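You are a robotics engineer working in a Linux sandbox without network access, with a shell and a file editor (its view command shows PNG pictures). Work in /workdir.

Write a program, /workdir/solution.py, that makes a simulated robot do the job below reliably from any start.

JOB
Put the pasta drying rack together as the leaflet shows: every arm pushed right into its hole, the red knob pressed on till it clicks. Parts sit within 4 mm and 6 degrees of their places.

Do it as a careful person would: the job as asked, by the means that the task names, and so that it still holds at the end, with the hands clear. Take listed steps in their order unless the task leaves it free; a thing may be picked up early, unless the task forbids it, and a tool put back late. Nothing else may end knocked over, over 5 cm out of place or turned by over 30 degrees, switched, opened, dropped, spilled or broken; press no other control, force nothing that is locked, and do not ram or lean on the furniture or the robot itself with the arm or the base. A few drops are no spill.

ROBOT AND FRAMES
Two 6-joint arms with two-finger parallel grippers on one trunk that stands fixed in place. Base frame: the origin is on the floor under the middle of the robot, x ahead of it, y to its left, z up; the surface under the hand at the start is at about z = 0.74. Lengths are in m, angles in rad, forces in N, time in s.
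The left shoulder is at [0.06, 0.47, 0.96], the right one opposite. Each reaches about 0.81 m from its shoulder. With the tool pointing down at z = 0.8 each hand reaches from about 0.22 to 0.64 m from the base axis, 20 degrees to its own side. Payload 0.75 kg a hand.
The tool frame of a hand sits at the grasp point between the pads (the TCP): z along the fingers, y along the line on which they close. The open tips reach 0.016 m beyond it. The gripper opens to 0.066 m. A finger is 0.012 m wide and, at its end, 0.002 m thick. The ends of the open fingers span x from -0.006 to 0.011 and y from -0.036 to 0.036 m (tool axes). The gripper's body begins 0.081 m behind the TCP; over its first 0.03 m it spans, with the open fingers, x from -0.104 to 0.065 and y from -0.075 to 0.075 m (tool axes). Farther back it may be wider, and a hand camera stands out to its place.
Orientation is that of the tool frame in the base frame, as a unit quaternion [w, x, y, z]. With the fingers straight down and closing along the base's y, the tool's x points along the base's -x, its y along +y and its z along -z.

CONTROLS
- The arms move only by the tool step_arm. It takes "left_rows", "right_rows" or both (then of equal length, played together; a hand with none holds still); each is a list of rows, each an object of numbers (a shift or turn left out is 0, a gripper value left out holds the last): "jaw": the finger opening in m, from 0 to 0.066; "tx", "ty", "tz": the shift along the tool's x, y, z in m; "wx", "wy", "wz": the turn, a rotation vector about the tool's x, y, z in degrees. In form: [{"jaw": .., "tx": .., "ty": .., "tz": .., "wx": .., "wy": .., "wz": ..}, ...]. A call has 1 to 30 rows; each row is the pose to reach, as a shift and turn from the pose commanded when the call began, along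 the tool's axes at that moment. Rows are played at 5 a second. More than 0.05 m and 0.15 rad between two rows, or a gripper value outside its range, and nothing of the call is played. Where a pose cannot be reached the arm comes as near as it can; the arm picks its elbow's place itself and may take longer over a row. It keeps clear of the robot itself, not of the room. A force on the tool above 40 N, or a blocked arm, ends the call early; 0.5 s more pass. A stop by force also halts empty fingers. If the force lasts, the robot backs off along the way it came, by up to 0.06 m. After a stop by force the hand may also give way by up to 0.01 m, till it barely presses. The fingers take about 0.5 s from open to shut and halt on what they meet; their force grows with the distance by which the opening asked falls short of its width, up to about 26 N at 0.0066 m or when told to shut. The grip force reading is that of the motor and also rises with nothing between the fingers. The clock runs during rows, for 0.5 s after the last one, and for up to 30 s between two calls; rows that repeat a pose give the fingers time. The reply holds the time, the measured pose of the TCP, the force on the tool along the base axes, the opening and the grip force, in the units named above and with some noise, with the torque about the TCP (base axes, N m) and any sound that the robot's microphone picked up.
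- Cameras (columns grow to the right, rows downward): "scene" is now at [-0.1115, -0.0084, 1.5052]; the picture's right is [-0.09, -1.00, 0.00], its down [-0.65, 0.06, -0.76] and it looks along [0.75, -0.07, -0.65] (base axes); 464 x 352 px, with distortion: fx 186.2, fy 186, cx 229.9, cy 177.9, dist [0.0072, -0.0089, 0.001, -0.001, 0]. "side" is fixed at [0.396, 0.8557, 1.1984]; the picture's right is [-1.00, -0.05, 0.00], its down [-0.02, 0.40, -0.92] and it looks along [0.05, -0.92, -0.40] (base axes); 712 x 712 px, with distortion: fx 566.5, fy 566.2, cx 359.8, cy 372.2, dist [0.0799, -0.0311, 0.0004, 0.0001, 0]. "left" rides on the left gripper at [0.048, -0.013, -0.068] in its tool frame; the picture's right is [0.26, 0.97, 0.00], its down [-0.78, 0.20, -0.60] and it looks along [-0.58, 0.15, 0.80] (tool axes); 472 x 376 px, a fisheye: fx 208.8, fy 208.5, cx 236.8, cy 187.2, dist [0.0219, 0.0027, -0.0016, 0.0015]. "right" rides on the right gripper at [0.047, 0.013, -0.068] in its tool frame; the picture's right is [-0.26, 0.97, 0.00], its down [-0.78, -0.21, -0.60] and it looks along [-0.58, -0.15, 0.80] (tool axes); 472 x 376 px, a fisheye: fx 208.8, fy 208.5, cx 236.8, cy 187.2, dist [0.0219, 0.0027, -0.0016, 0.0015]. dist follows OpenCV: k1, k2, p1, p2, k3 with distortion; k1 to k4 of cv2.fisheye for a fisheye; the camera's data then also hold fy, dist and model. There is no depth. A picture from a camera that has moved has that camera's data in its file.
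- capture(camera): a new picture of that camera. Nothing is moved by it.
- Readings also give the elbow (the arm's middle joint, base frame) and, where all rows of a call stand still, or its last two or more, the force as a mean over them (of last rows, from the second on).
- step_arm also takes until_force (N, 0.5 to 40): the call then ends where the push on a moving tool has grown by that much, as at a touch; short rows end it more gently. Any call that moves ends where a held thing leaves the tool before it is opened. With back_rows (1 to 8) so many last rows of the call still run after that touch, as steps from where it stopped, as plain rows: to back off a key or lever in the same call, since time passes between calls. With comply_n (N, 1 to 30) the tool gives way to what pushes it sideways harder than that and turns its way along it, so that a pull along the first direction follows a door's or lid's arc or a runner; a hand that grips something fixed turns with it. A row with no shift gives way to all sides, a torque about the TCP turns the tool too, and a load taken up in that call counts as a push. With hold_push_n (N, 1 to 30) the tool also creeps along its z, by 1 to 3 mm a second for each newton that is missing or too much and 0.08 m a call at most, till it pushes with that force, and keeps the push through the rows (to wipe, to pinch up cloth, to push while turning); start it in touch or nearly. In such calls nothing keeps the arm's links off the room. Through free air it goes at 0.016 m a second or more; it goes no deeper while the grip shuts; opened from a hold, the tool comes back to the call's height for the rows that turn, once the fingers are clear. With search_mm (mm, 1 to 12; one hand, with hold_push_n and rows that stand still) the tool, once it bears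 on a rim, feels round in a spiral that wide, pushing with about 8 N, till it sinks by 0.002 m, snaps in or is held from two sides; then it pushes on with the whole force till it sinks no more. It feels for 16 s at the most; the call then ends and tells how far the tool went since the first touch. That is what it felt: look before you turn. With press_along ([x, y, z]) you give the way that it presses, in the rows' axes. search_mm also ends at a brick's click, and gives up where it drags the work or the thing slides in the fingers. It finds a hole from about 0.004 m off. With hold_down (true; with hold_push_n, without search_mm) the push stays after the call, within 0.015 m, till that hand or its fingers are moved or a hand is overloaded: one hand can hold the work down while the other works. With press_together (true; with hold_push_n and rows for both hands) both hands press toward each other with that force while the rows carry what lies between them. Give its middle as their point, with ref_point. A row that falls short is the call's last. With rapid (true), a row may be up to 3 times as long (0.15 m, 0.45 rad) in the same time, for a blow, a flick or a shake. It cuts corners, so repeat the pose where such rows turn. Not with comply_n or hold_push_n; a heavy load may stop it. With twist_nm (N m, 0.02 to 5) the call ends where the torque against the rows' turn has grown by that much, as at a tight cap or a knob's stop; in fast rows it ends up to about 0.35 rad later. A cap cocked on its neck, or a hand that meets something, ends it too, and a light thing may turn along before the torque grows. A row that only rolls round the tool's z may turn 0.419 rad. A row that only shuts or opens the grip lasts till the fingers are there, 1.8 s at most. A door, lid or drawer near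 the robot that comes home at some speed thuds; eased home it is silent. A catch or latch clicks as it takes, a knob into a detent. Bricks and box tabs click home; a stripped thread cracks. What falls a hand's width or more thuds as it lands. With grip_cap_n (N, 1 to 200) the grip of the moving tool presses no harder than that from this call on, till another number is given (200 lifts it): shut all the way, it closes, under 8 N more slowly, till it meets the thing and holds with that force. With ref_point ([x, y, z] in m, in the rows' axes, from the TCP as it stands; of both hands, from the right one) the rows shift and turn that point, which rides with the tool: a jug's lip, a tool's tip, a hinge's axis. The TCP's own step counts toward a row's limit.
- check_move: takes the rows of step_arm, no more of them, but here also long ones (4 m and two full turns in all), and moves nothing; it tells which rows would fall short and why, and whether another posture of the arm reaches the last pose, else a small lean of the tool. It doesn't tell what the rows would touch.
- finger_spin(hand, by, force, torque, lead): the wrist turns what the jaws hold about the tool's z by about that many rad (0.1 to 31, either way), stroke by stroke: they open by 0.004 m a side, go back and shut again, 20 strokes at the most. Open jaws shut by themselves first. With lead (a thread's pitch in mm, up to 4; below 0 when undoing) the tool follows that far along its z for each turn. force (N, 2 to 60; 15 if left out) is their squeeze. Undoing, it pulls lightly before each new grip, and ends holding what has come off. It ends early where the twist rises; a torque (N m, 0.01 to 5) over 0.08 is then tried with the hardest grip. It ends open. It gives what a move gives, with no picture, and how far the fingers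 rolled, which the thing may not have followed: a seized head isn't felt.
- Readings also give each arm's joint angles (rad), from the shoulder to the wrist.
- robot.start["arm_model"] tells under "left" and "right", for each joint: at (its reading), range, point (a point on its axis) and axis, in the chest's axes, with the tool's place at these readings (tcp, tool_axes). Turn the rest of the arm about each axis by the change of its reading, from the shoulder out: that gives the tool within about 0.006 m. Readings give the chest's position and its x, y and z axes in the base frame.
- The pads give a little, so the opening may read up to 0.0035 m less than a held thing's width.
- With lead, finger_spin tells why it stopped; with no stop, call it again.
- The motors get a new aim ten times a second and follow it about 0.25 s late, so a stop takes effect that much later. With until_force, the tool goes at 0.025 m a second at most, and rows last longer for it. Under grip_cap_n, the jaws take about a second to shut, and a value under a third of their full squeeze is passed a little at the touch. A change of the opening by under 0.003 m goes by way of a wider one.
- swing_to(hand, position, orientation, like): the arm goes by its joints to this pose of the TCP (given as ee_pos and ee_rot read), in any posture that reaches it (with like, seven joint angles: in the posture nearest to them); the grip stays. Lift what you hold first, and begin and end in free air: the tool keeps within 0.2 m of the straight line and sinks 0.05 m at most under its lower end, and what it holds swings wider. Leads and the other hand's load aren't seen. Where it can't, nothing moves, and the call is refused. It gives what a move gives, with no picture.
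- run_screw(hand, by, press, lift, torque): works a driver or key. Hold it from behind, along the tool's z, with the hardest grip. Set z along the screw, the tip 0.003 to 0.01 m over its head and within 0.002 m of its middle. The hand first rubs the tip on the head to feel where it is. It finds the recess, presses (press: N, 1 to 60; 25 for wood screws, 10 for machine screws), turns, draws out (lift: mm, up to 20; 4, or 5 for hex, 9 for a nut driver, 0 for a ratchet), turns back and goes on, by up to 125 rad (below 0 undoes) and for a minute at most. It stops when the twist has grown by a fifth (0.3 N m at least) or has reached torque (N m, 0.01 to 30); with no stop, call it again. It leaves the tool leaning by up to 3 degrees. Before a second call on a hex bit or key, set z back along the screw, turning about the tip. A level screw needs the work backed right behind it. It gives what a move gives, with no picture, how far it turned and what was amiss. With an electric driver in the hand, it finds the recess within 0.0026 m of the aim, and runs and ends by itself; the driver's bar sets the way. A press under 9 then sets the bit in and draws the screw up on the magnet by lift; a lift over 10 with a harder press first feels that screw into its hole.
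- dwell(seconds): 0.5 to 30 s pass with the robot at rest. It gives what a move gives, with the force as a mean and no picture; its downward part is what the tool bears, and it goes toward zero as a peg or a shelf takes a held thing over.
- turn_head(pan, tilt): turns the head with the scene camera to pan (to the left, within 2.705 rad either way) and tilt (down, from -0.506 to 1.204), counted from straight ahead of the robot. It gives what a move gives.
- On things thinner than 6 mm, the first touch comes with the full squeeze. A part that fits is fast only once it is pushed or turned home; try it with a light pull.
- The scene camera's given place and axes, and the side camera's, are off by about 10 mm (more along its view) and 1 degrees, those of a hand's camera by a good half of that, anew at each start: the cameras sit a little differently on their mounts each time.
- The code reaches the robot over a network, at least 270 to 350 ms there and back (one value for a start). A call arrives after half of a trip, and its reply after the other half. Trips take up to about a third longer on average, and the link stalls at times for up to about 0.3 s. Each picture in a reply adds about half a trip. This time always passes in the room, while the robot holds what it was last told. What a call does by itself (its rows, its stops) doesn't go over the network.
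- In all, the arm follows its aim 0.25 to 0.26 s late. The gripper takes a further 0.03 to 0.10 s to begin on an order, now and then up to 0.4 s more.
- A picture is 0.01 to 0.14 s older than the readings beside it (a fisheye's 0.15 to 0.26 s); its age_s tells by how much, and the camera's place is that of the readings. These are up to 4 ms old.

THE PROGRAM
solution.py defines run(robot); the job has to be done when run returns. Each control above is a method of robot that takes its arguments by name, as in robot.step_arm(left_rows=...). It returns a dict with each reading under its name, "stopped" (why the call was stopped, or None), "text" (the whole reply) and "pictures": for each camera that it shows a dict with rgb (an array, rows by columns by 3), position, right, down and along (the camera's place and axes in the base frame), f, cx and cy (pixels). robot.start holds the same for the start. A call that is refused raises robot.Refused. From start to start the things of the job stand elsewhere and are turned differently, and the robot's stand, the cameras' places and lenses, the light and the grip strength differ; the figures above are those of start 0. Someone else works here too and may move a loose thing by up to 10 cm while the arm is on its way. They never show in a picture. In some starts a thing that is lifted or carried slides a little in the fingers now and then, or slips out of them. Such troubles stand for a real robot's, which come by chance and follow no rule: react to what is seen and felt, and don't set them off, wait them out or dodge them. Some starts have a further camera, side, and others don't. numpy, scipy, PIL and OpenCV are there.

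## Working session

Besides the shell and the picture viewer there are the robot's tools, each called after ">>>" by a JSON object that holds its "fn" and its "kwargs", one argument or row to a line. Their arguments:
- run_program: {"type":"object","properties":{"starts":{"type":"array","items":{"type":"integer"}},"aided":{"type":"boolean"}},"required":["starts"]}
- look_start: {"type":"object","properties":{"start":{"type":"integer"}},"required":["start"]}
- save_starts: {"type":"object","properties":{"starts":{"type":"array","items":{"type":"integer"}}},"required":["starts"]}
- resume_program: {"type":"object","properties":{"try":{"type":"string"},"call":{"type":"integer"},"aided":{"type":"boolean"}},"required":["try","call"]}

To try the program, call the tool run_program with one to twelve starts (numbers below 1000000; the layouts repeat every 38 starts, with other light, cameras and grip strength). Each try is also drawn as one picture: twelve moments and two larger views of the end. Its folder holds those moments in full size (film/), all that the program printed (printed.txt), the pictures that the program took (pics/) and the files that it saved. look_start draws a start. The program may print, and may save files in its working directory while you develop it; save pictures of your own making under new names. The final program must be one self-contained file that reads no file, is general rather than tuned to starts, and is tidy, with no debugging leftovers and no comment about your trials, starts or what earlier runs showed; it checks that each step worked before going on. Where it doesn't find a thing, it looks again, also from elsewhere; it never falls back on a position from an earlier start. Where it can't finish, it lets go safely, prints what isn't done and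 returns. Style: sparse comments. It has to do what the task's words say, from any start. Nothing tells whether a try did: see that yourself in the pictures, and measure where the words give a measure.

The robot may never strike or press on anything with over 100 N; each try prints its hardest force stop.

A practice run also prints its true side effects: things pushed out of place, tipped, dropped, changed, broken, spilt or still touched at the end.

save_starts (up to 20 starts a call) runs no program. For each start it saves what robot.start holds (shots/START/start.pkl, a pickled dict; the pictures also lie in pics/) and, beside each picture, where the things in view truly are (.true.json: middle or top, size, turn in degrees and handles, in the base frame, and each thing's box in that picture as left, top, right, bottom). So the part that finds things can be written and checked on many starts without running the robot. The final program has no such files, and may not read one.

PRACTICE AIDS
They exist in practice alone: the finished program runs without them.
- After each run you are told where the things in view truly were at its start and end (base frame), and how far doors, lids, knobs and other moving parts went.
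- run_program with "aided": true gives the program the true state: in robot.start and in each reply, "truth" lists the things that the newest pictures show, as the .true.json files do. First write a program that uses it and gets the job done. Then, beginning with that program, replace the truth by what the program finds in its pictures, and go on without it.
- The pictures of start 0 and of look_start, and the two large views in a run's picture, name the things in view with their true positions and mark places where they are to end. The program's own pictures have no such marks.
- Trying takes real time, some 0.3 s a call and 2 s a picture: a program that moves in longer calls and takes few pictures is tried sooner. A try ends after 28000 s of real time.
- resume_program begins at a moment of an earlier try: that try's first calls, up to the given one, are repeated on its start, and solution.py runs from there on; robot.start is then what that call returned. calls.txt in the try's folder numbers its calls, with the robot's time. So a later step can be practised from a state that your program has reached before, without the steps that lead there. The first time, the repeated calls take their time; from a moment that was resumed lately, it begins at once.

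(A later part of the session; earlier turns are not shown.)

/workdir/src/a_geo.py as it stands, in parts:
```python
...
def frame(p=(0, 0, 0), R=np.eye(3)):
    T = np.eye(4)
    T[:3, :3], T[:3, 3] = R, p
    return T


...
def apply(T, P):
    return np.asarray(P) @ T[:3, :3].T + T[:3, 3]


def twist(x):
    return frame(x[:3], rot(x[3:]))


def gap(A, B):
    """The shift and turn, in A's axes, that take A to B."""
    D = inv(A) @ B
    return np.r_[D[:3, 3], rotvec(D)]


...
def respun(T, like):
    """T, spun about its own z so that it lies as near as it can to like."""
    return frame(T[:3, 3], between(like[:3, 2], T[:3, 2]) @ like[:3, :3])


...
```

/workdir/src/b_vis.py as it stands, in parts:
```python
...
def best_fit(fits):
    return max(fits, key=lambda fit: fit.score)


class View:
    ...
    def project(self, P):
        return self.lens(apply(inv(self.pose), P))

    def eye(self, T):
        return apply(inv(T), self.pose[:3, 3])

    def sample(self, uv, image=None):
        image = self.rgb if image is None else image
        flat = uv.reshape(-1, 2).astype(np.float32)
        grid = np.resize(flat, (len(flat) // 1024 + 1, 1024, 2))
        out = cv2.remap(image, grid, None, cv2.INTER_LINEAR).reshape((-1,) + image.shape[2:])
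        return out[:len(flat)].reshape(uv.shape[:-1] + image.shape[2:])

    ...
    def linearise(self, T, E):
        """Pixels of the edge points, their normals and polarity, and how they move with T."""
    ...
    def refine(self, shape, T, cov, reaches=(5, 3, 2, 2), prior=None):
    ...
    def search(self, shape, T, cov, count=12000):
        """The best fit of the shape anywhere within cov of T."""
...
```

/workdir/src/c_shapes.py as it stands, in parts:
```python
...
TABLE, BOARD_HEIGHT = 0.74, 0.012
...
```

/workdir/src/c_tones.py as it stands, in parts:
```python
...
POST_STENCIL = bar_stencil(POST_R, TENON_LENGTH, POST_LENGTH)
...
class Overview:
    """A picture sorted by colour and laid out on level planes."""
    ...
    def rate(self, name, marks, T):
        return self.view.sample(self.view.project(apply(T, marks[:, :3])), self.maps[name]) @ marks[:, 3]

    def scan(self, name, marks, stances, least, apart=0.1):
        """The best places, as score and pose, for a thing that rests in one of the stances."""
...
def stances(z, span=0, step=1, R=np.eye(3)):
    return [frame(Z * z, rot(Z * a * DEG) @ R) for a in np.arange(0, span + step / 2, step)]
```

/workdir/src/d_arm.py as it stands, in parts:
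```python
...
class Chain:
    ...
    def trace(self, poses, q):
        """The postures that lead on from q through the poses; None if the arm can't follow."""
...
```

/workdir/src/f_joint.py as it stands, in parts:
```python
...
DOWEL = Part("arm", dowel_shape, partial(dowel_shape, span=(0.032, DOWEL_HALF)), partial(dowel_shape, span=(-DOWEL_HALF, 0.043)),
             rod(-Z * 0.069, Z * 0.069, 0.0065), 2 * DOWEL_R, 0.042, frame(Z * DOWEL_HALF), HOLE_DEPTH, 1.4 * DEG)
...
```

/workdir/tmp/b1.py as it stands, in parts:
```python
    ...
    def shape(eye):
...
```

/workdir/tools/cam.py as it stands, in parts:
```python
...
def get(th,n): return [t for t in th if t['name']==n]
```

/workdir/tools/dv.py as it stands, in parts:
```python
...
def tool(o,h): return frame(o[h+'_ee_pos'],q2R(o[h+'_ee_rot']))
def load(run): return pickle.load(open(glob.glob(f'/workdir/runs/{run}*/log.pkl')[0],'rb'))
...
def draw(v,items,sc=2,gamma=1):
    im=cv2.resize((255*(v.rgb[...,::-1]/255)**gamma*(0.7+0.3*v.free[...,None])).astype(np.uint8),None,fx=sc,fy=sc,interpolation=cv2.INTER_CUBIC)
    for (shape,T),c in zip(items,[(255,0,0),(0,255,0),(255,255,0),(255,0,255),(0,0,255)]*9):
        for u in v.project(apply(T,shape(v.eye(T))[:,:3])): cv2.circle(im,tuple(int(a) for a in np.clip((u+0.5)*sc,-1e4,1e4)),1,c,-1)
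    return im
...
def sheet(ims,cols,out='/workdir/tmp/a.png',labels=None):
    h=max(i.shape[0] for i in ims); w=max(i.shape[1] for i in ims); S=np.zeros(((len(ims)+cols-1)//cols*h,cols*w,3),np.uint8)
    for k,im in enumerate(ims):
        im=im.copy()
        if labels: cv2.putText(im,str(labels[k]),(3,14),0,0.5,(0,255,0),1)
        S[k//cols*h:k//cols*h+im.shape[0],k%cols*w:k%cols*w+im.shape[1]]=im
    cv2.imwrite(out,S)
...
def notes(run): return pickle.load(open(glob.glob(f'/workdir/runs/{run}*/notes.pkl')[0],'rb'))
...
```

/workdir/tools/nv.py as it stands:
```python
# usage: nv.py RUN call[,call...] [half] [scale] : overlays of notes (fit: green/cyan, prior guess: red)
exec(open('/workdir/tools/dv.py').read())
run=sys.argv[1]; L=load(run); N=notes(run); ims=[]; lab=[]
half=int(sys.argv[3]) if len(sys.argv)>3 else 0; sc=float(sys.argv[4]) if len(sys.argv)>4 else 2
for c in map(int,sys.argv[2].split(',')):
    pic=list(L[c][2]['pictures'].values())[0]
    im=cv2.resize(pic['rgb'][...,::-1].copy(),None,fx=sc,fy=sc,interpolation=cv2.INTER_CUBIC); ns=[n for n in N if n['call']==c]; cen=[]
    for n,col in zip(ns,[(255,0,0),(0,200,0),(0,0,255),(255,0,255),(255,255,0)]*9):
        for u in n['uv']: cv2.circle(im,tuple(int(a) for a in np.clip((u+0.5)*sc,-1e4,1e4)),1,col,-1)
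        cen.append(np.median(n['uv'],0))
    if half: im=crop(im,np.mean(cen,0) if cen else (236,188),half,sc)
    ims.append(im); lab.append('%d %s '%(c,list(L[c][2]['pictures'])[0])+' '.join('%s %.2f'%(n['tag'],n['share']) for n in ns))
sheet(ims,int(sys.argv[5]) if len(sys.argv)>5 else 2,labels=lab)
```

```bash
cd /workdir; grep -v -E "creep|cmp" runs/036_start30/dev.txt | cut -c1-200 | awk 'NR<=30 || NR>70' | head -120; echo; cat runs/036_start5/dev.txt | cut -c1-220
```

```text
   0 STEP prepare ()
  10 STEP set_post ()
  11 SURVEY t=13 real=19 foot [0.408 0.044] [([0.433, 0.023, 0.753], -39.0, 0)] {'arm': 8, 'knob': 1, 'post': 3} {}
  14    see post 0.81 [29.6 -5.5 -4.7  0.9  0.  -0.9]
  18    see post 0.74 [-3.8 -2.   3.2 -0.4  1.7  0.7]
  24   gripped left post 0.0389 [-0.4  0.  -0.2 -0.2 -0.1 -0. ]
  28    see foot 0.90 [ -0.4 -30.3  -2.4   2.4   1.1  -0.3]
  30    see foot 0.82 [-2.4  5.1  0.5  2.6  1.2  0.3]
  33    see held post 0.41 [ 0.2  1.6 -0.5  0.6 -0.3 -0. ]
  33 TROUBLE Unseen("the held post wasn't seen where it should be") [('set_post', 1301), ('enter', 1017), ('measure', 977), ('felt', 931), ('locate', 1510), ('locate', 923)]
  34 REFUSED step_arm 0.0661 is not a number from 0 to 0.066
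  39 SURVEY t=58 real=86 foot [0.44  0.024] [([0.433, 0.023, 0.753], -39.0, 0)] {'arm': 8, 'knob': 1, 'post': 0} {}
  42    see foot 0.81 [-5.2  7.3  0.5  2.6  1.2 -0.2]
  45    see held post 0.40 [ 0.3  1.6 -0.4  0.6 -0.4 -0. ]
  45 TROUBLE Unseen("the held post wasn't seen where it should be") [('set_post', 1301), ('enter', 1017), ('measure', 977), ('felt', 931), ('locate', 1510), ('locate', 923)]
  46 REFUSED step_arm 0.0661 is not a number from 0 to 0.066
  51 SURVEY t=78 real=123 foot [0.436 0.024] [([0.433, 0.023, 0.753], -39.0, 0)] {'arm': 8, 'knob': 1, 'post': 0} {}
  54    see foot 0.80 [-2.6  4.3 -0.1  2.6  1.2 -0.1]
  57    see held post 0.41 [-0.1  0.7 -0.6  0.4  0.  -0. ]
  57 TROUBLE Unseen("the held post wasn't seen where it should be") [('set_post', 1301), ('enter', 1017), ('measure', 977), ('felt', 931), ('locate', 1510), ('locate', 923)]
  58 REFUSED step_arm 0.0661 is not a number from 0 to 0.066
  63 SURVEY t=98 real=152 foot [0.436 0.02 ] [([0.433, 0.023, 0.753], -39.0, 0)] {'arm': 8, 'knob': 1, 'post': 0} {}
  66    see foot 0.84 [ 0.8  6.7  0.1  2.7  1.2 -0.1]
  69    see held post 0.43 [-0.1  0.6 -0.5  0.3  0.1 -0. ]
  69 TROUBLE Unseen("the held post wasn't seen where it should be") [('set_post', 1301), ('enter', 1017), ('measure', 977), ('felt', 931), ('locate', 1510), ('locate', 923)]
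  70 REFUSED step_arm 0.0661 is not a number from 0 to 0.066
  75 SURVEY t=118 real=180 foot [0.436 0.024] [([0.433, 0.023, 0.753], -39.0, 0)] {'arm': 8, 'knob': 1, 'post': 0} {}
  78    see foot 0.83 [-2.5  4.1 -0.1  2.7  1.2 -0.2]
  81    see held post 0.45 [ 2.   1.  -1.7  0.5 -0.  -0. ]
  81 TROUBLE Unseen("the held post wasn't seen where it should be") [('set_post', 1301), ('enter', 1017), ('measure', 977), ('felt', 931), ('locate', 1510), ('locate', 923)]
 218   gripped right arm 0.0104 [-0.5  0.  -0.5 -0.3  0.2 -0. ]
 224    see rack 0.75 [ 6.7 -5.  -2.2 -1.  -1.   0.3]
 229    see arm 0.90 [ 2.9 -2.1 -1.2 -0.1  0.8 -0. ]
 241    progress [ 7.2 -0.1] {0: 29.0, 1: 7.7} [0]
 243    progress [27.9  2.4] {0: 28.4, 1: 29.1} [1]
 245    progress [27.7  6.4] {0: 28.9, 1: 29.0} [3]
 247    progress [28.4  8.8] {0: 29.2, 1: 28.0} [3]
 252    see rack 0.74 [ 4.6 -7.1 -2.4 -1.1 -1.  -1.9]
 252   gauge 1 27.8 {0: 29.3, 1: 28.2}
 253    see rack 0.76 [ 3.3  0.1  1.   0.4 -1.7  0.5]
 253   gauge 1 28.5 {0: 29.3, 1: 28.2}
 253 STEP set_dowel (2,)
 260 SURVEY t=382 real=479 foot [0.44  0.028] [([0.434, 0.028, 0.753], -55.0, 0)] {'arm': 6, 'knob': 1, 'post': 0} {0: 29.3, 1: 28.2}
 260 TURN 64 124 [([0.434, 0.028, 0.867], 125.0, 0)]
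 263    see rack 0.69 [-11.2   5.2   0.6   1.4   3.   -0.3]
 265    see post 0.74 [ 3.4 -2.5 -0.8 -0.6 -0.7 -0.2]
 270   gripped left post 0.0389 [ 1.2 -0.   0.4  0.2 -0.  -0.3]
 276    see rack 0.77 [ 3.8  5.2 -2.7 -0.4  0.2 -8.1]
 276   turned [0.4301 0.0268] 179 [([0.43, 0.027, 0.867], -179.0, 0)] [([0.43, 0.027, 0.753], 0.0, 0)]
 281    see arm 0.94 [ 1.4  6.7  8.3  0.9 -0.1  0.6]
 283    see arm 0.87 [-0.5 -3.   1.7 -0.4  0.9 -0.7]
 288   gripped left arm 0.0104 [ 0.3 -0.   0.8  0.1  0.1  0.4]
 294    see rack 0.76 [-2.2  2.4 -3.7 -1.8 -0.9 -0.9]
 299    see arm 0.94 [-0.1  7.2  9.6  0.4 -0.   0. ]
 313    progress [0.1 3. ] {0: 28.0, 1: 28.4, 2: 0.7} [1]
 326    progress [10.  0.] {0: 29.0, 1: 28.5, 2: 11.0} [0]
 328    progress [28.2  1.6] {0: 28.2, 1: 28.5, 2: 28.9} [1]
 330    progress [28.3  3.5] {0: 28.3, 1: 29.0, 2: 29.6} [2]
 335    see rack 0.76 [ 4.5 -6.  -3.9 -1.8 -1.2 -0.6]
 335   gauge 2 29.2 {0: 29.0, 1: 28.5, 2: 29.0}
 336    see rack 0.74 [-0.8 -9.8 -2.9 -0.4  1.9  1.4]
 336   gauge 2 21.0 {0: 29.0, 1: 28.5, 2: 29.0}
 336 STEP set_dowel (3,)
 343 SURVEY t=497 real=579 foot [0.436 0.024] [([0.43, 0.027, 0.753], 0.0, 0)] {'arm': 5, 'knob': 1, 'post': 0} {0: 29.0, 1: 28.5, 2: 29.0}
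 343 TURN 40 178 [([0.43, 0.027, 0.867], 180.0, 0)]
 346    see rack 0.81 [12.6 -8.6 -4.5 -0.9 -2.5 -0.7]
 348    see post 0.78 [-1.8  0.6  1.1 -0.   0.2  0.5]
 355   gripped right post 0.0389 [ 0.7  0.   0.6 -0.2  0.1  0.2]
 361    see rack 0.76 [12.4 -9.9 -1.2 -2.1 -2.1  0.1]
 361   turned [0.4356 0.0201] -144 [([0.432, 0.023, 0.867], -142.0, 0)] [([0.432, 0.023, 0.753], 37.0, 0)]
 367    see arm 0.91 [-0.4 11.9 -7.2 -0.   1.2  1. ]
 369    see arm 0.87 [-0.4  3.8  0.2  0.3  0.1  0.8]
 374   gripped right arm 0.0104 [ 0.2  0.  -0.8 -0.  -0.1 -0.3]
 380    see rack 0.73 [-2.9 -6.  -2.5 -0.9  1.   2.8]
 384    see arm 0.94 [ 0.3 -3.8  0.2 -0.3  1.1  0. ]
 394    progress [7.4 0. ] {0: 28.6, 1: 28.2, 2: 28.8, 3: 7.2} [0]
 396    progress [28.1  2.9] {0: 28.0, 1: 29.2, 2: 28.8, 3: 28.6} [1]
 401    see rack 0.66 [-4.5 -2.9 -2.4 -1.   1.1 -6.5]
 401   gauge 3 32.1 {0: 28.4, 1: 28.1, 2: 29.4, 3: 28.4}
 402    see rack 0.73 [ 3.5 -2.4 -0.7 -1.2 -1.   2.7]
 402   gauge 3 29.5 {0: 28.4, 1: 28.1, 2: 29.4, 3: 28.4}
 402 STEP set_dowel (4,)
 408 SURVEY t=597 real=686 foot [0.436 0.016] [([0.432, 0.023, 0.753], 37.0, 0)] {'arm': 4, 'knob': 1, 'post': 0} {0: 28.4, 1: 28.1, 2: 29.4, 3: 28.4}
 408 TURN 70 -148 [([0.432, 0.023, 0.867], -143.0, 0)]
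 411    see rack 0.64 [ 2.3  2.  -0.2  0.6 -0.4  1.7]
 413    see post 0.68 [-1.   1.1 -0.7  0.6 -0.   1.6]
 418   gripped left post 0.0389 [-0.7  0.  -0.6 -0.4 -0.5 -0. ]
 424    see rack 0.72 [-0.2 -0.4 -2.9 -0.1  0.5  4.3]
 424   turned [0.4338 0.0209] -72 [([0.433, 0.021, 0.867], -69.0, 0)] [([0.433, 0.021, 0.753], 110.0, 0)]
 431    see arm 0.94 [ 1.6  7.3  8.6  1.  -0.3  0.7]
 434    see arm 0.91 [-0.6 -2.9  1.3 -0.5  0.7 -0.7]
 440   gripped left arm 0.0106 [ 0.9 -0.   0.1  0.1  0.  -0.2]
 446    see rack 0.76 [ 1.   2.  -2.9 -0.7  2.2  0.8]
 451    see arm 0.91 [-0.3  1.  12.5 -0.3 -1.5 -0. ]
 461    progress [ 7.3 -0. ] {0: 28.9, 1: 28.4, 2: 28.9, 3: 28.7, 4: 7.7} [0]
 463    progress [25.5  5.7] {0: 28.8, 1: 28.0, 2: 29.1, 3: 28.3, 4: 25.4} [2]
 465    progress [25.8  8.4] {0: 28.8, 1: 28.4, 2: 28.9, 3: 29.8, 4: 25.2} [2]
 467    progress [26.3 12.4] {0: 28.0, 1: 29.3, 2: 28.5, 3: 28.7, 4: 26.9} [3]
 469    progress [27.1 14.8] {0: 28.8, 1: 28.0, 2: 28.9, 3: 28.8, 4: 25.5} [3]
 471    progress [27.5 17.6] {0: 28.8, 1: 28.0, 2: 28.9, 3: 28.8, 4: 26.8} [3]
 476    see rack 0.75 [ 2.3 -1.9 -3.3 -0.7  2.2 -1.5]
 476   gauge 4 27.1 {0: 28.6, 1: 28.8, 2: 29.2, 3: 28.4, 4: 28.3}
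 477    see rack 0.60 [-12.3   3.3  -5.1   2.2   0.8   1.6]
 477   gauge 4 26.0 {0: 28.6, 1: 28.8, 2: 29.2, 3: 28.4, 4: 28.3}
 477 STEP set_dowel (5,)
 483 SURVEY t=705 real=787 foot [0.44  0.008] [([0.438, 0.012, 0.753], 110.0, 0)] {'arm': 3, 'knob': 1, 'post': 0} {0: 28.6, 1: 28.8, 2: 29.2, 3: 28.4, 4: 28.3}
 486    see arm 0.94 [-2.5  4.  -3.8 -0.9 -0.5  0.3]
 488    see arm 0.93 [ 0.9 -1.6 -0.7  0.1  0.3 -0.3]
 493   gripped right arm 0.0104 [-0.9 -0.  -0.1  0.2  0.  -0. ]
 499    see rack 0.68 [-13.4  -1.9  -3.1   0.4   1.1  -0.5]
 503    see arm 0.87 [-1.5 -0.6  0.9 -0.1 -0.  -0. ]
 516    progress [10.  -0.4] {0: 28.6, 1: 28.8, 2: 28.3, 3: 28.4, 4: 27.9, 5: 9.6} [0]
 518    progress [28.7  2.1] {0: 27.8, 1: 28.8, 2: 29.0, 3: 28.5, 4: 28.5, 5: 28.9} [1]
 523    see rack 0.65 [-4.8  1.9 -3.1  0.3  1.3 -0.3]
 523   gauge 5 29.8 {0: 28.6, 1: 28.8, 2: 29.2, 3: 28.4, 4: 27.9, 5: 28.8}
 524    see rack 0.65 [ 0.5 -5.4 -3.8 -1.6  0.5  1.4]
 524   gauge 5 29.4 {0: 28.6, 1: 28.8, 2: 29.2, 3: 28.4, 4: 27.9, 5: 28.8}
 524 STEP set_dowel (6,)
 531 SURVEY t=772 real=857 foot [0.44  0.008] [([0.438, 0.012, 0.753], 110.0, 0)] {'arm': 2, 'knob': 1, 'post': 0} {0: 28.6, 1: 28.8, 2: 29.2, 3: 28.4, 4: 27.9, 5: 28.8}
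 531 TURN 86 -73 [([0.438, 0.012, 0.867], -70.0, 0)]

   0 STEP prepare ()
  10 STEP set_post ()
  11 SURVEY t=13 real=19 foot [ 0.54 -0.08] [([0.555, -0.079, 0.753], -137.0, 0)] {'arm': 8, 'knob': 1, 'post': 2} {}
  14    see post 0.64 [97.2 46.   6.8 -0.1 -1.6  2.1]
  14    see post 0.45 [ 0.  -0.2 -0.1  0.1 -0.  -0.2]
  18    see post 0.31 [ 13.9 -27.   14.   -1.2   1.    6.4]
  18 TROUBLE Unseen("the post wasn't seen where it should be") [('set_post', 1298), ('fetch_any', 1251), ('fetch', 1238), ('g', 1495), ('close_on', 1210), ('locate', 1510), ('locate', 923)]
  26 SURVEY t=39 real=49 foot [ 0.54  -0.084] [([0.555, -0.079, 0.753], -137.0, 0)] {'arm': 8, 'knob': 1, 'post': 2} {}
  29    see post 0.58 [96.6 42.  21.8  0.1 -4.6  1.8]
  29    see post 0.46 [ 0.6 -0.8 -1.2  0.4 -0.2  3.4]
  31    see post 0.40 [ -0.  -24.4  18.1  -5.1   0.2  -1.1]
  31 TROUBLE Unseen("the post wasn't seen where it should be") [('set_post', 1298), ('fetch_any', 1251), ('fetch', 1238), ('g', 1495), ('close_on', 1210), ('locate', 1510), ('locate', 923)]
  40 MOVED rack post [0.66  0.079 0.863] [0.702 0.151 0.76 ] 90
  40 SURVEY t=61 real=81 foot [ 0.54 -0.08] [([0.555, -0.079, 0.753], -137.0, 0)] {'arm': 8, 'knob': 1, 'post': 0} {}
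  40 TROUBLE Unseen("the post wasn't found") [('set_post', 1298), ('fetch_any', 1245)]
  47 SURVEY t=72 real=93 foot [ 0.54 -0.08] [([0.555, -0.079, 0.753], -137.0, 0)] {'arm': 8, 'knob': 1, 'post': 0} {}
  47 TROUBLE Unseen("the post wasn't found") [('set_post', 1298), ('fetch_any', 1245)]
  54 SURVEY t=83 real=106 foot [ 0.54 -0.08] [([0.555, -0.079, 0.753], -137.0, 0)] {'arm': 8, 'knob': 1, 'post': 0} {}
  54 TROUBLE Unseen("the post wasn't found") [('set_post', 1298), ('fetch_any', 1245)]
  61 SURVEY t=94 real=119 foot [ 0.54  -0.084] [([0.555, -0.079, 0.753], -137.0, 0)] {'arm': 8, 'knob': 1, 'post': 0} {}
  61 END real=119
```

View /workdir/runs/036_start30/film.png

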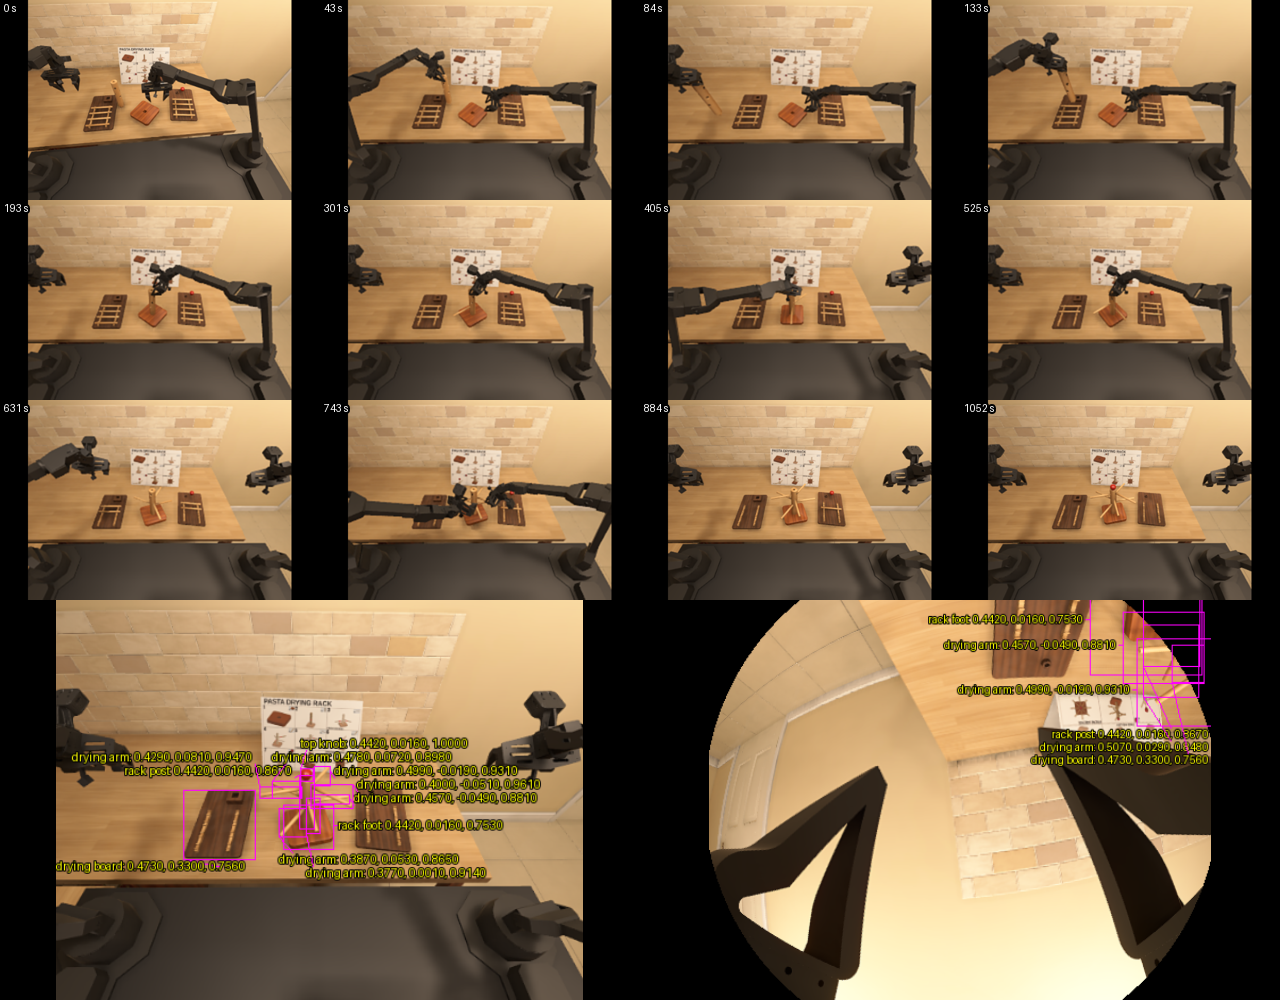

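```bash
cd /workdir && python tools/nv.py 036_start5 11,14,18,29,31,40 0 1.1 3; python - <<'EOF'
exec(open('/workdir/tools/dv.py').read())
L=load('036_start5')
for i,(n,k,o) in enumerate(L):
    if 'truth' in o and o.get('pictures'): print(i,[(t['centre'],t['yaw'],t['tilt']) for t in o['truth'] if t['name']=='rack post'])
    if 11<i<36 and 'left_ee_pos' in o: print('   ',i,n,np.round(o['left_ee_pos'],3),np.round(o['right_ee_pos'],3),o.get('heard'),o['left_width'])
s=Overview(View(L[11][2]['pictures']['scene']))
print([(round(a,2),T[:3,3]) for a,T in s.scan("wood", POST_STENCIL, stances(TABLE + 0.003), 0.45)])
EOF
```

```text
0 [([0.646, 0.076, 0.862], -164.0, 0)]
8 [([0.646, 0.076, 0.862], -164.0, 0)]
10 [([0.646, 0.076, 0.862], -164.0, 0)]
11 [([0.646, 0.076, 0.862], -164.0, 0)]
    12 swing_to [0.487 0.341 1.12 ] [ 0.329 -0.439  1.129] None 0.066
    13 swing_to [0.533 0.094 1.037] [ 0.329 -0.439  1.129] None 0.066
14 [([0.646, 0.076, 0.862], -164.0, 0)]
    15 swing_to [0.622 0.341 0.947] [ 0.329 -0.439  1.129] None 0.066
    16 swing_to [0.649 0.231 0.931] [ 0.329 -0.44   1.129] None 0.066
    17 swing_to [0.693 0.147 0.969] [ 0.329 -0.44   1.129] None 0.066
18 [([0.646, 0.076, 0.862], -164.0, 0)]
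    19 step_arm [0.693 0.147 0.97 ] [ 0.329 -0.44   1.129] None 0.066
    20 step_arm [0.674 0.165 1.015] [ 0.329 -0.44   1.129] None 0.066
    21 step_arm [0.674 0.165 1.015] [ 0.329 -0.44   1.129] None 0.066
    22 step_arm [0.674 0.165 1.015] [ 0.311 -0.441  1.183] None 0.066
    23 swing_to [0.673 0.165 1.015] [ 0.33  -0.44   1.131] None 0.066
    24 swing_to [0.515 0.27  1.127] [ 0.33  -0.439  1.13 ] None 0.066
    25 swing_to [0.331 0.439 1.132] [ 0.33  -0.439  1.13 ] None 0.066
26 [([0.646, 0.076, 0.862], -164.0, 0)]
    27 swing_to [0.482 0.318 1.13 ] [ 0.33  -0.44   1.129] None 0.066
    28 swing_to [0.542 0.092 1.053] [ 0.33  -0.44   1.129] None 0.066
29 [([0.646, 0.076, 0.862], -164.0, 0)]
    30 swing_to [0.676 0.121 0.995] [ 0.33  -0.44   1.129] None 0.0659
31 [([0.66, 0.079, 0.863], -164.0, 7)]
    32 step_arm [0.676 0.12  0.995] [ 0.33  -0.44   1.129] None 0.0659
    33 step_arm [0.648 0.122 1.031] [ 0.33  -0.44   1.129] None 0.066
    34 step_arm [0.648 0.122 1.031] [ 0.33  -0.44   1.129] None 0.066
    35 step_arm [0.648 0.122 1.031] [ 0.314 -0.441  1.181] None 0.066
40 [([0.702, 0.151, 0.76], 128.0, 90)]
47 [([0.702, 0.151, 0.76], 128.0, 90)]
54 [([0.702, 0.151, 0.76], 128.0, 90)]
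61 [([0.702, 0.151, 0.76], 128.0, 90)]
[(np.float32(0.84), array([0.624, 0.072, 0.743])), (np.float32(0.57), array([0.724, 0.084, 0.743]))]
```

View /workdir/tmp/a.png

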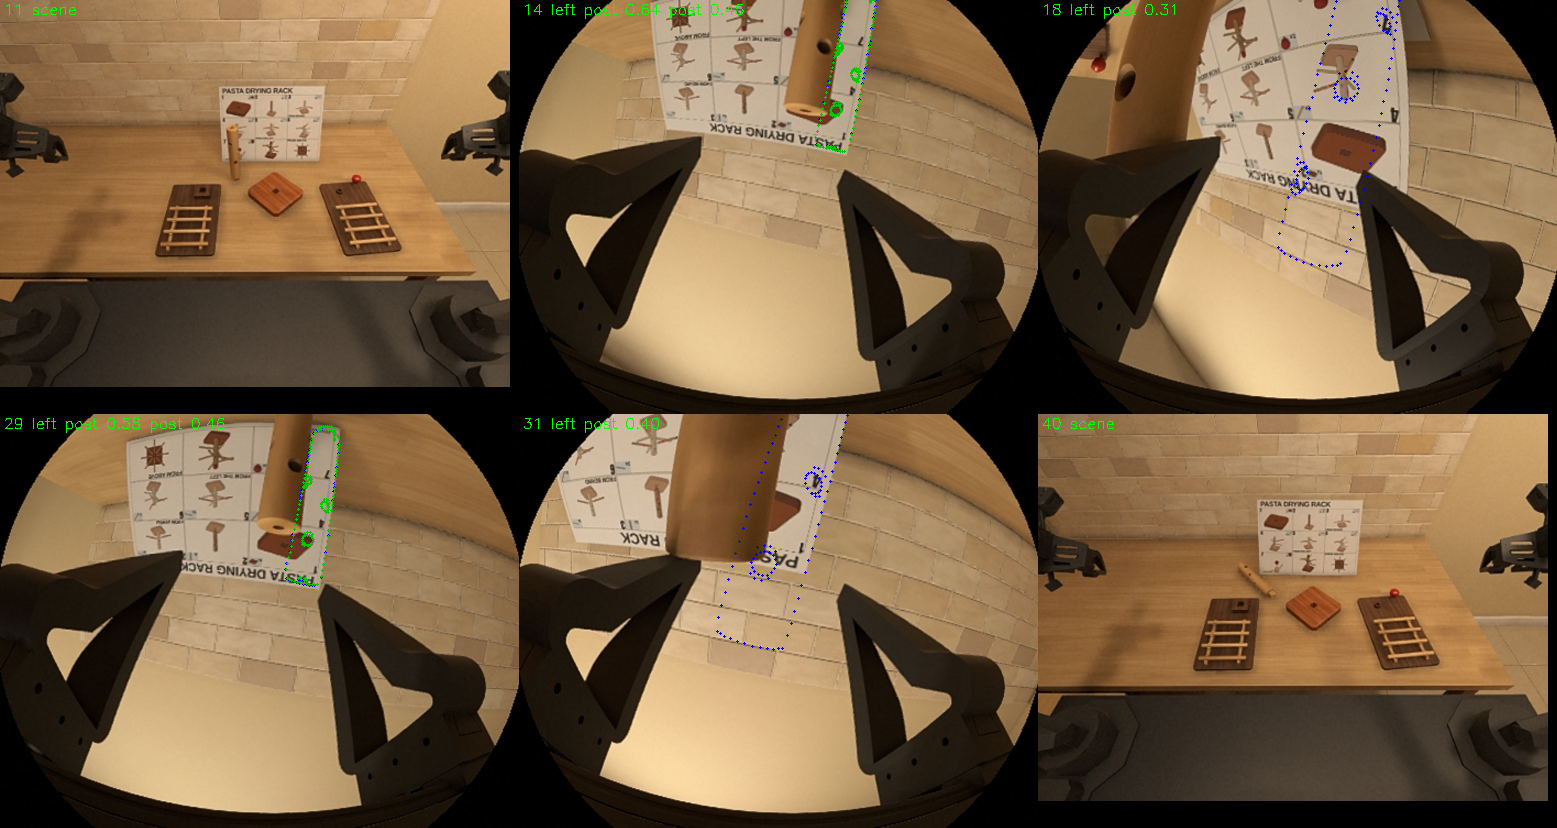

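```bash
cd /workdir && cat >> tools/dv.py <<'EOF'
def nview(L,n):
    v=View(list(L[n['call']][2]['pictures'].values())[0],n['cam'])
    if 'free' in n: v.free=np.float32(np.unpackbits(n['free'])[:v.free.size].reshape(v.free.shape))
    return v
EOF
cat > tmp/t2.py <<'EOF'
exec(open('/workdir/tools/dv.py').read())
L=load('036_start5'); N=notes('036_start5'); ims=[]
for c in (14,29):
    n=[x for x in N if x['call']==c][0]; v=nview(L,n)
    for cov,T in ((n['cov'],n['prior']),(n['cov']*0.25,frame([0.646,0.076,0.743]))):
        f=v.search(plain_post_shape,T,cov); f=v.refine(plain_post_shape,f.pose,n['cov'],(2,2),n['prior']); x=gap(n['prior'],f.pose)
        print(c,f.share,f.score,x@inv(n['cov'])@x,x*1000)
    ims.append(draw(v,[(plain_post_shape,n['prior']),(plain_post_shape,f.pose)],1.5))
L=load('036_start30'); N=notes('036_start30')
for c in (33,81):
    n=[x for x in N if x['call']==c][0]; v=nview(L,n); ims.append(draw(v,[(post_shape,n['T'])],1.5))
sheet(ims,2)
EOF
python tmp/t2.py
```

```text
14 0.6267030668761371 15.086252317555564 21.446579931318528 [ 92.247   45.4976   7.3221  -1.0919 -26.1707  36.1076]
14 0.9060384933394114 29.08483329125502 6.070413711467573 [ 13.5126   1.0073 -11.8751 -53.2269  47.4786  13.2906]
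29 0.5689585493579634 14.397815621796289 20.692741838272692 [ 96.803   41.9297  21.7052   1.9418 -83.9029  30.6697]
29 0.9409289985547491 34.67972780063266 6.2701662281950865 [ 10.8902  -3.3491 -10.7136 -56.6051  52.8817  11.9373]
```

View /workdir/tmp/a.png

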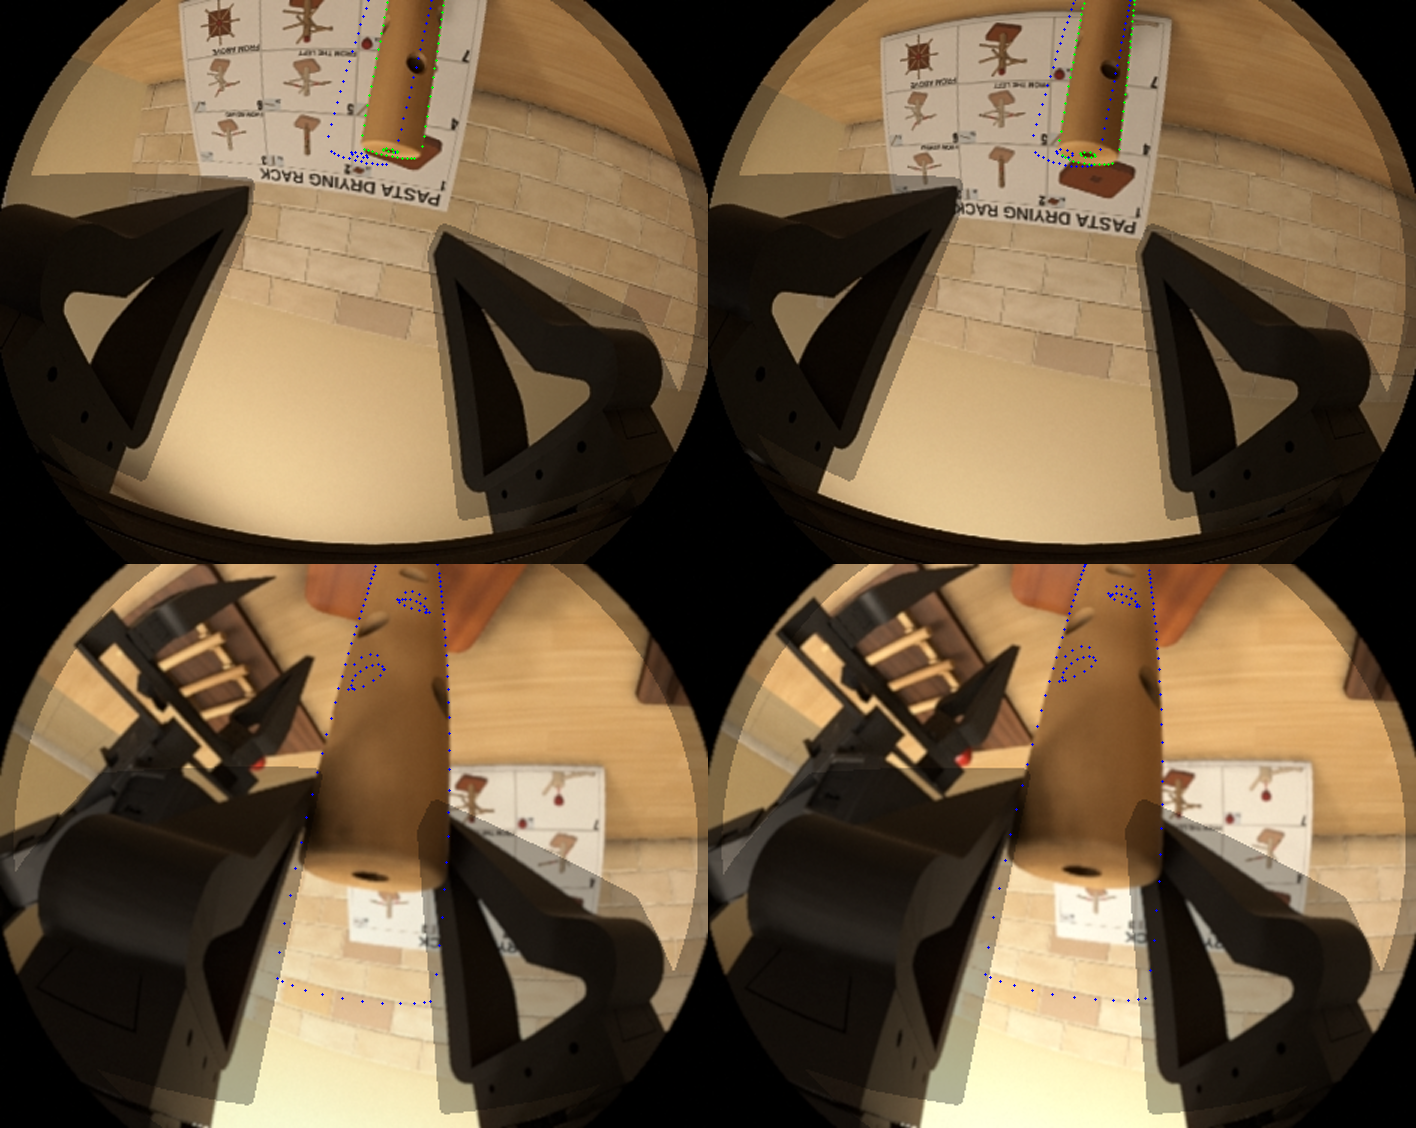

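```bash
cd /workdir && python - <<'EOF'
exec(open('/workdir/tools/dv.py').read())
L=load('036_start30'); last=None
for i,(n,k,o) in enumerate(L[:130]):
    if 'left_ee_pos' in o: last=o
    if 22<=i<=34 and 'left_ee_pos' in o: print('   ',i,n,o['t'],np.round(o['left_ee_pos'],3),o['left_width'],o['left_grasp_force'],o.get('heard'))
    if 'truth' in o and o.get('pictures') and i>17:
        for t in o['truth']:
            if t['name']=='rack post': print(i,t['centre'],t['tilt'],(apply(inv(tool(last,'left')),t['centre'])*1000).round(0),last['left_width'])
EOF
sed -n 30,62p runs/036_start30/dev.txt | cut -c1-170
```

```text
18 [0.514, 0.197, 0.862] 0 [ 43.   1. 103.] 0.0661
20 [0.514, 0.197, 0.862] 0 [46. -2. 83.] 0.0661
    22 step_arm 32.0 [0.516 0.195 0.945] 0.0661 0.1 None
    23 step_arm 33.5 [0.516 0.195 0.945] 0.047 0.0 None
    24 step_arm 35.1 [0.516 0.195 0.945] 0.0389 33.1 None
    25 step_arm 37.4 [0.517 0.195 1.011] 0.0389 32.7 None
    26 swing_to 39.1 [0.518 0.195 1.012] 0.0389 33.3 None
    27 swing_to 40.8 [0.517 0.195 1.013] 0.0389 33.1 None
28 [0.515, 0.197, 0.901] 1 [67. -3. 90.] 0.0389
    29 swing_to 43.1 [0.518 0.195 1.014] 0.0389 33.2 None
30 [0.515, 0.196, 0.902] 1 [66. -4. 90.] 0.0389
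    31 swing_to 45.6 [0.486 0.172 1.134] 0.0389 33.7 None
    32 swing_to 47.6 [0.433 0.02  1.003] 0.0389 32.7 None
33 [0.429, 0.021, 0.891] 2 [67. -2. 90.] 0.0389
    34 step_arm 50.9 [0.422 0.03  1.056] 0.0389 32.5 None
39 [0.324, 0.438, 1.018] 1 [67. -1. 91.] 0.0389
42 [0.324, 0.438, 1.018] 1 [66. -2. 91.] 0.0389
45 [0.433, 0.022, 0.891] 1 [65. -1. 91.] 0.0389
51 [0.327, 0.439, 1.019] 1 [67. -1. 90.] 0.0386
54 [0.326, 0.439, 1.018] 1 [67. -1. 90.] 0.0386
57 [0.433, 0.022, 0.892] 1 [66. -1. 90.] 0.0386
63 [0.326, 0.439, 1.019] 1 [67. -1. 90.] 0.0386
66 [0.325, 0.439, 1.019] 1 [67. -1. 89.] 0.0386
69 [0.433, 0.022, 0.893] 1 [66. -1. 90.] 0.0386
75 [0.326, 0.439, 1.02] 1 [66. -0. 90.] 0.0386
78 [0.325, 0.439, 1.019] 1 [67. -1. 90.] 0.0386
81 [0.432, 0.022, 0.892] 1 [67. -1. 90.] 0.0386
87 [0.324, 0.438, 1.018] 1 [69. -2. 90.] 0.0386
90 [0.323, 0.438, 1.018] 1 [69. -2. 89.] 0.0386
93 [0.432, 0.019, 0.892] 2 [64. -2. 92.] 0.0386
94 [0.432, 0.019, 0.892] 2 [64. -2. 92.] 0.0386
96 [0.433, 0.026, 0.901] 1 [65. -4. 91.] 0.0386
107 [0.432, 0.026, 0.879] 1 [66. -3. 92.] 0.0386
109 [0.432, 0.025, 0.87] 1 [67. -4. 91.] 0.0386
111 [0.433, 0.025, 0.868] 1 [67. -3. 91.] 0.0386
116 [0.433, 0.023, 0.867] 0 [ 72.  -5. 146.] 0.0655
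122 [0.433, 0.023, 0.867] 0 [  68. -418.  274.] 0.0655
125 [0.433, 0.023, 0.867] 0 [  66. -418.  274.] 0.0655
127 [0.433, 0.023, 0.867] 0 [  66. -419.  273.] 0.0655
129 [0.433, 0.023, 0.867] 0 [  66. -419.  273.] 0.0655
  81 TROUBLE Unseen("the held post wasn't seen where it should be") [('set_post', 1301), ('enter', 1017), ('measure', 977), ('felt', 931), ('locate', 1510), ('locate', 92
  82 REFUSED step_arm 0.0661 is not a number from 0 to 0.066
  87 SURVEY t=137 real=212 foot [0.436 0.024] [([0.433, 0.023, 0.753], -39.0, 0)] {'arm': 8, 'knob': 1, 'post': 0} {}
  90    see foot 0.81 [-2.3  4.4 -0.1  2.6  1.2 -0.1]
  93    see held post 0.49 [-5.1  3.1 -8.2  1.   1.9 -0. ]
  94    see post 0.78 [ -3.5  -2.2 -20.   -0.5  -0.5  12.3]
  94      cmp 0.67 0.78 [ -5.6  -6.3  -5.5   0.8  -1.2 -11.9] sd [0.7 2.2 1.7 0.5 0.4] read [ -1.7  -8.1 -25.5   1.1  -1.7]
  96      cmp 0.78 0.81 [ -0.    1.1 -14.7   0.2  -0.   -1.2] sd [1.1 2.2 1.6 0.6 0.5] read [ -1.6   2.4 -14.7  -0.3  -0.2]
  97       creep [ -2.9  -0.4 -15.8]
  98       creep [ 1.6  0.5 -6.8]
  99       creep [-0.2  0.3 -6.6]
 100       creep [-0.1  0.1 -5.4]
 101       creep [-0.9 -0.5 -5.3]
 102       creep [-1.7 -0.3 -3.4]
 103       creep [ 0.4 -0.1 -1.2]
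 104       creep [ 0.5 -0.8  2.8]
 105       creep [ 0.8 -0.8  4.8]
 106       creep [-0.4 -1.3  6.2]
 107 MOVED rack post [0.433 0.026 0.901] [0.432 0.026 0.879] 1
 107    progress [ 6.9 -0. ] [([0.432, 0.026, 0.879], 143.0, 1)] [1]
 109    progress [16.6  0.1] [([0.432, 0.025, 0.87], 142.0, 1)] [1]
 111    progress [18.5 -0. ] [([0.433, 0.025, 0.868], 142.0, 1)] [1]
 116    see post 0.79 [-0.5  0.1  1.3 -0.4 -0.3  0.2]
 116 STEP set_dowel (0,)
 122 SURVEY t=183 real=284 foot [0.432 0.02 ] [([0.433, 0.023, 0.753], -39.0, 0)] {'arm': 8, 'knob': 1, 'post': 0} {}
 122 TURN -43 141 [([0.433, 0.023, 0.867], 142.0, 0)]
 125    see rack 0.85 [13.  12.5 -0.9  1.7 -2.4  1.3]
 127    see post 0.83 [-0.7 -3.5  0.7 -0.8 -0.3 -0.2]
 132   gripped right post 0.0389 [-0.4  0.   0.5  0.  -0.  -0.1]
 138    see rack 0.84 [ 6.5 14.1 -3.3  2.  -1.6  6.5]
 138   turned [0.4325 0.0194] 106 [([0.428, 0.025, 0.867], 107.0, 0)] [([0.428, 0.025, 0.753], -72.0, 0)]
 144    see arm 0.93 [ 1.3 10.2  8.4  1.2 -0.7  0.9]
 146    see arm 0.87 [ 0.  -2.8  0.8 -0.6  0.5 -0.6]
```

```bash
cd /workdir && cat > tools/cases.py <<'EOF'
# builds tmp/cases.pkl: wide-search cases with known answers
exec(open('/workdir/tools/dv.py').read())
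SH={'plain':plain_post_shape,'post':post_shape,'foot':foot_shape,'dowel':dowel_shape,'rung':partial(dowel_shape,bright=-1),'lead':DOWEL.lead_shape,'knob':knob_shape}
SH.update({f'rack{k}':partial(rack_shape,count=k) for k in range(9)})
if __name__=='__main__':
    C=[]
    for run in sys.argv[1:]:
        L=load(run); N=notes(run)
        for n in N:
            if 'cov' not in n or n['share']<0.62 or np.sqrt(np.trace(n['cov'][:3,:3]))<0.012: continue
            v=nview(L,n); eye=v.eye(n['T'])
            for name,s in SH.items():
                if (name=='rung')!=(n['tag']=='arm' and len(n['uv'])==54): continue
                E=s(eye)
                if len(E)==len(n['uv']) and np.abs(v.project(apply(n['T'],E[:,:3]))-n['uv']).max()<0.1:
                    if run=='036_start5': n=dict(n,T=v.search(s,frame([0.646,0.076,0.743]),n['cov']*.25).pose)
                    C.append(dict(run=run,name=name,n=n,pic=list(L[n['call']][2]['pictures'].values())[0])); break
    import collections; print(collections.Counter(c['name'] for c in C)); pickle.dump(C,open('/workdir/tmp/cases.pkl','wb'))
EOF
python tools/cases.py 036_start30 036_start5
cat > tools/st.py <<'EOF'
__name__='x'; exec(open('/workdir/tools/cases.py').read())
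import collections
C=pickle.load(open('/workdir/tmp/cases.pkl','rb'))
def test(search,reps=2,every=1,wide=1.0):
    rng=np.random.default_rng(5); bad=collections.Counter(); tot=collections.Counter(); t=0; worse=0
    for c in C[::every]:
        n=c['n']; v=View(c['pic'],n['cam']); v.free=np.float32(np.unpackbits(n['free'])[:v.free.size].reshape(v.free.shape)); s=SH[c['name']]; key=c['name'].rstrip('012345678')
        P=apply(n['T'],s(v.eye(n['T']))[:,:3]); 
        for r in range(reps*(4 if key=='plain' else 1)):
            T=n['T']@twist(np.linalg.cholesky(n['cov'])@rng.standard_normal(6)*wide)
            t0=time.time(); f=search(v,s,T,n['cov']); t+=time.time()-t0
            g=v.refine(s,n['T'],n['cov'],(2,2),T); tot[key]+=1
            E=s(v.eye(g.pose)); uv,nr,_,J=v.linearise(g.pose,E); ok=v.sample(uv,v.free)>.9; d=np.abs(J@gap(g.pose,f.pose if key not in('plain','rung','lead','knob') else respun(f.pose,g.pose)))[ok]
            if np.percentile(d,92)>2.5 and f.share<g.share-0.03: bad[key]+=1; worse+=f.score<g.score
    print({k:f'{bad[k]}/{tot[k]}' for k in tot},'missed-better',worse,'%.2f s'%(t/sum(tot.values())),flush=True)
EOF
cat > tmp/t3.py <<'EOF'
exec(open('/workdir/tools/st.py').read())
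test(View.search)
EOF
time python tmp/t3.py
```

```text
Counter({'rack3': 13, 'rack1': 12, 'rung': 8, 'lead': 8, 'post': 7, 'foot': 7, 'rack2': 7, 'rack7': 7, 'rack6': 6, 'rack4': 5, 'rack5': 4, 'plain': 2, 'knob': 2, 'rack0': 1, 'rack8': 1})
{'plain': '8/16', 'post': '0/14', 'foot': '0/14', 'rung': '0/16', 'rack': '1/112', 'lead': '0/16', 'knob': '0/4'} missed-better 9 0.35 s
real	1m10.058s
user	1m3.911s
sys	0m1.522s
```

```bash
cd /workdir && cat > tmp/t3.py <<'EOF'
exec(open('/workdir/tools/st.py').read())
def mk(pw=0.002,div=lambda s:4,last=6,norm_seen=False,count=12000):
    def search(self, shape, T, cov):
        rng, root = np.random.default_rng(0), np.linalg.cholesky(cov)
        E = shape(self.eye(T))
        if norm_seen:
            uv=self.project(apply(T,E[:,:3])); inside=(np.abs(uv-np.array(self.rgb.shape[1::-1])/2)<np.array(self.rgb.shape[1::-1])/2+norm_seen).all(1)
            E=E[inside] if inside.sum()>15 else E
        E = E[::len(E) // 60 + 1]
        J = self.linearise(T, E)[3] @ root
        metric = J.T @ J / len(J)
        x = rng.standard_normal((count, 6)) * 1.3
        for slack, keep in ((5, 150), (5, 100), (3, 60), (3, 40), (2, 20), (1, last)):
            x = x[np.argsort(pw * (x * x).sum(1) - self.rate(T, E, x @ root.T, slack))]
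            best = []
            while len(x) and len(best) < keep:
                best.append(x[0])
                x = x[(((x - x[0]) @ metric) * (x - x[0])).sum(1) > div(slack)]
            jitter = np.linalg.cholesky(inv(metric * 3 / slack ** 2 + np.eye(6) * 2))
            x = np.vstack([best, np.repeat(best, 3000 // keep, 0) + rng.standard_normal((len(best) * (3000 // keep), 6)) @ jitter.T])
        return best_fit(self.refine(shape, T @ twist(root @ b), cov, (4, 3, 2, 2), T) for b in best)
    return search
allC=C
C=[c for c in allC if c['name']=='plain']; print([(c['run'],c['n']['call']) for c in C])
for kw in (dict(pw=.005),dict(div=lambda s:(s+2)**2),dict(norm_seen=1),dict(norm_seen=30),dict(pw=.004,div=lambda s:(s+2)**2,last=8),dict(pw=.004,div=lambda s:(s+2)**2,last=8,norm_seen=20)):
    print(kw.keys()); test(mk(**kw),4)
EOF
time python tmp/t3.py
```

```text
[('036_start30', 14), ('036_start5', 14)]
dict_keys(['pw'])
{'plain': '7/32'} missed-better 7 0.26 s
dict_keys(['div'])
{'plain': '15/32'} missed-better 15 0.19 s
dict_keys(['norm_seen'])
{'plain': '0/32'} missed-better 0 0.22 s
dict_keys(['norm_seen'])
{'plain': '6/32'} missed-better 6 0.21 s
dict_keys(['pw', 'div', 'last'])
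{'plain': '3/32'} missed-better 3 0.18 s
dict_keys(['pw', 'div', 'last', 'norm_seen'])
{'plain': '1/32'} missed-better 1 0.18 s
real	0m40.611s
user	0m39.941s
sys	0m0.644s
```

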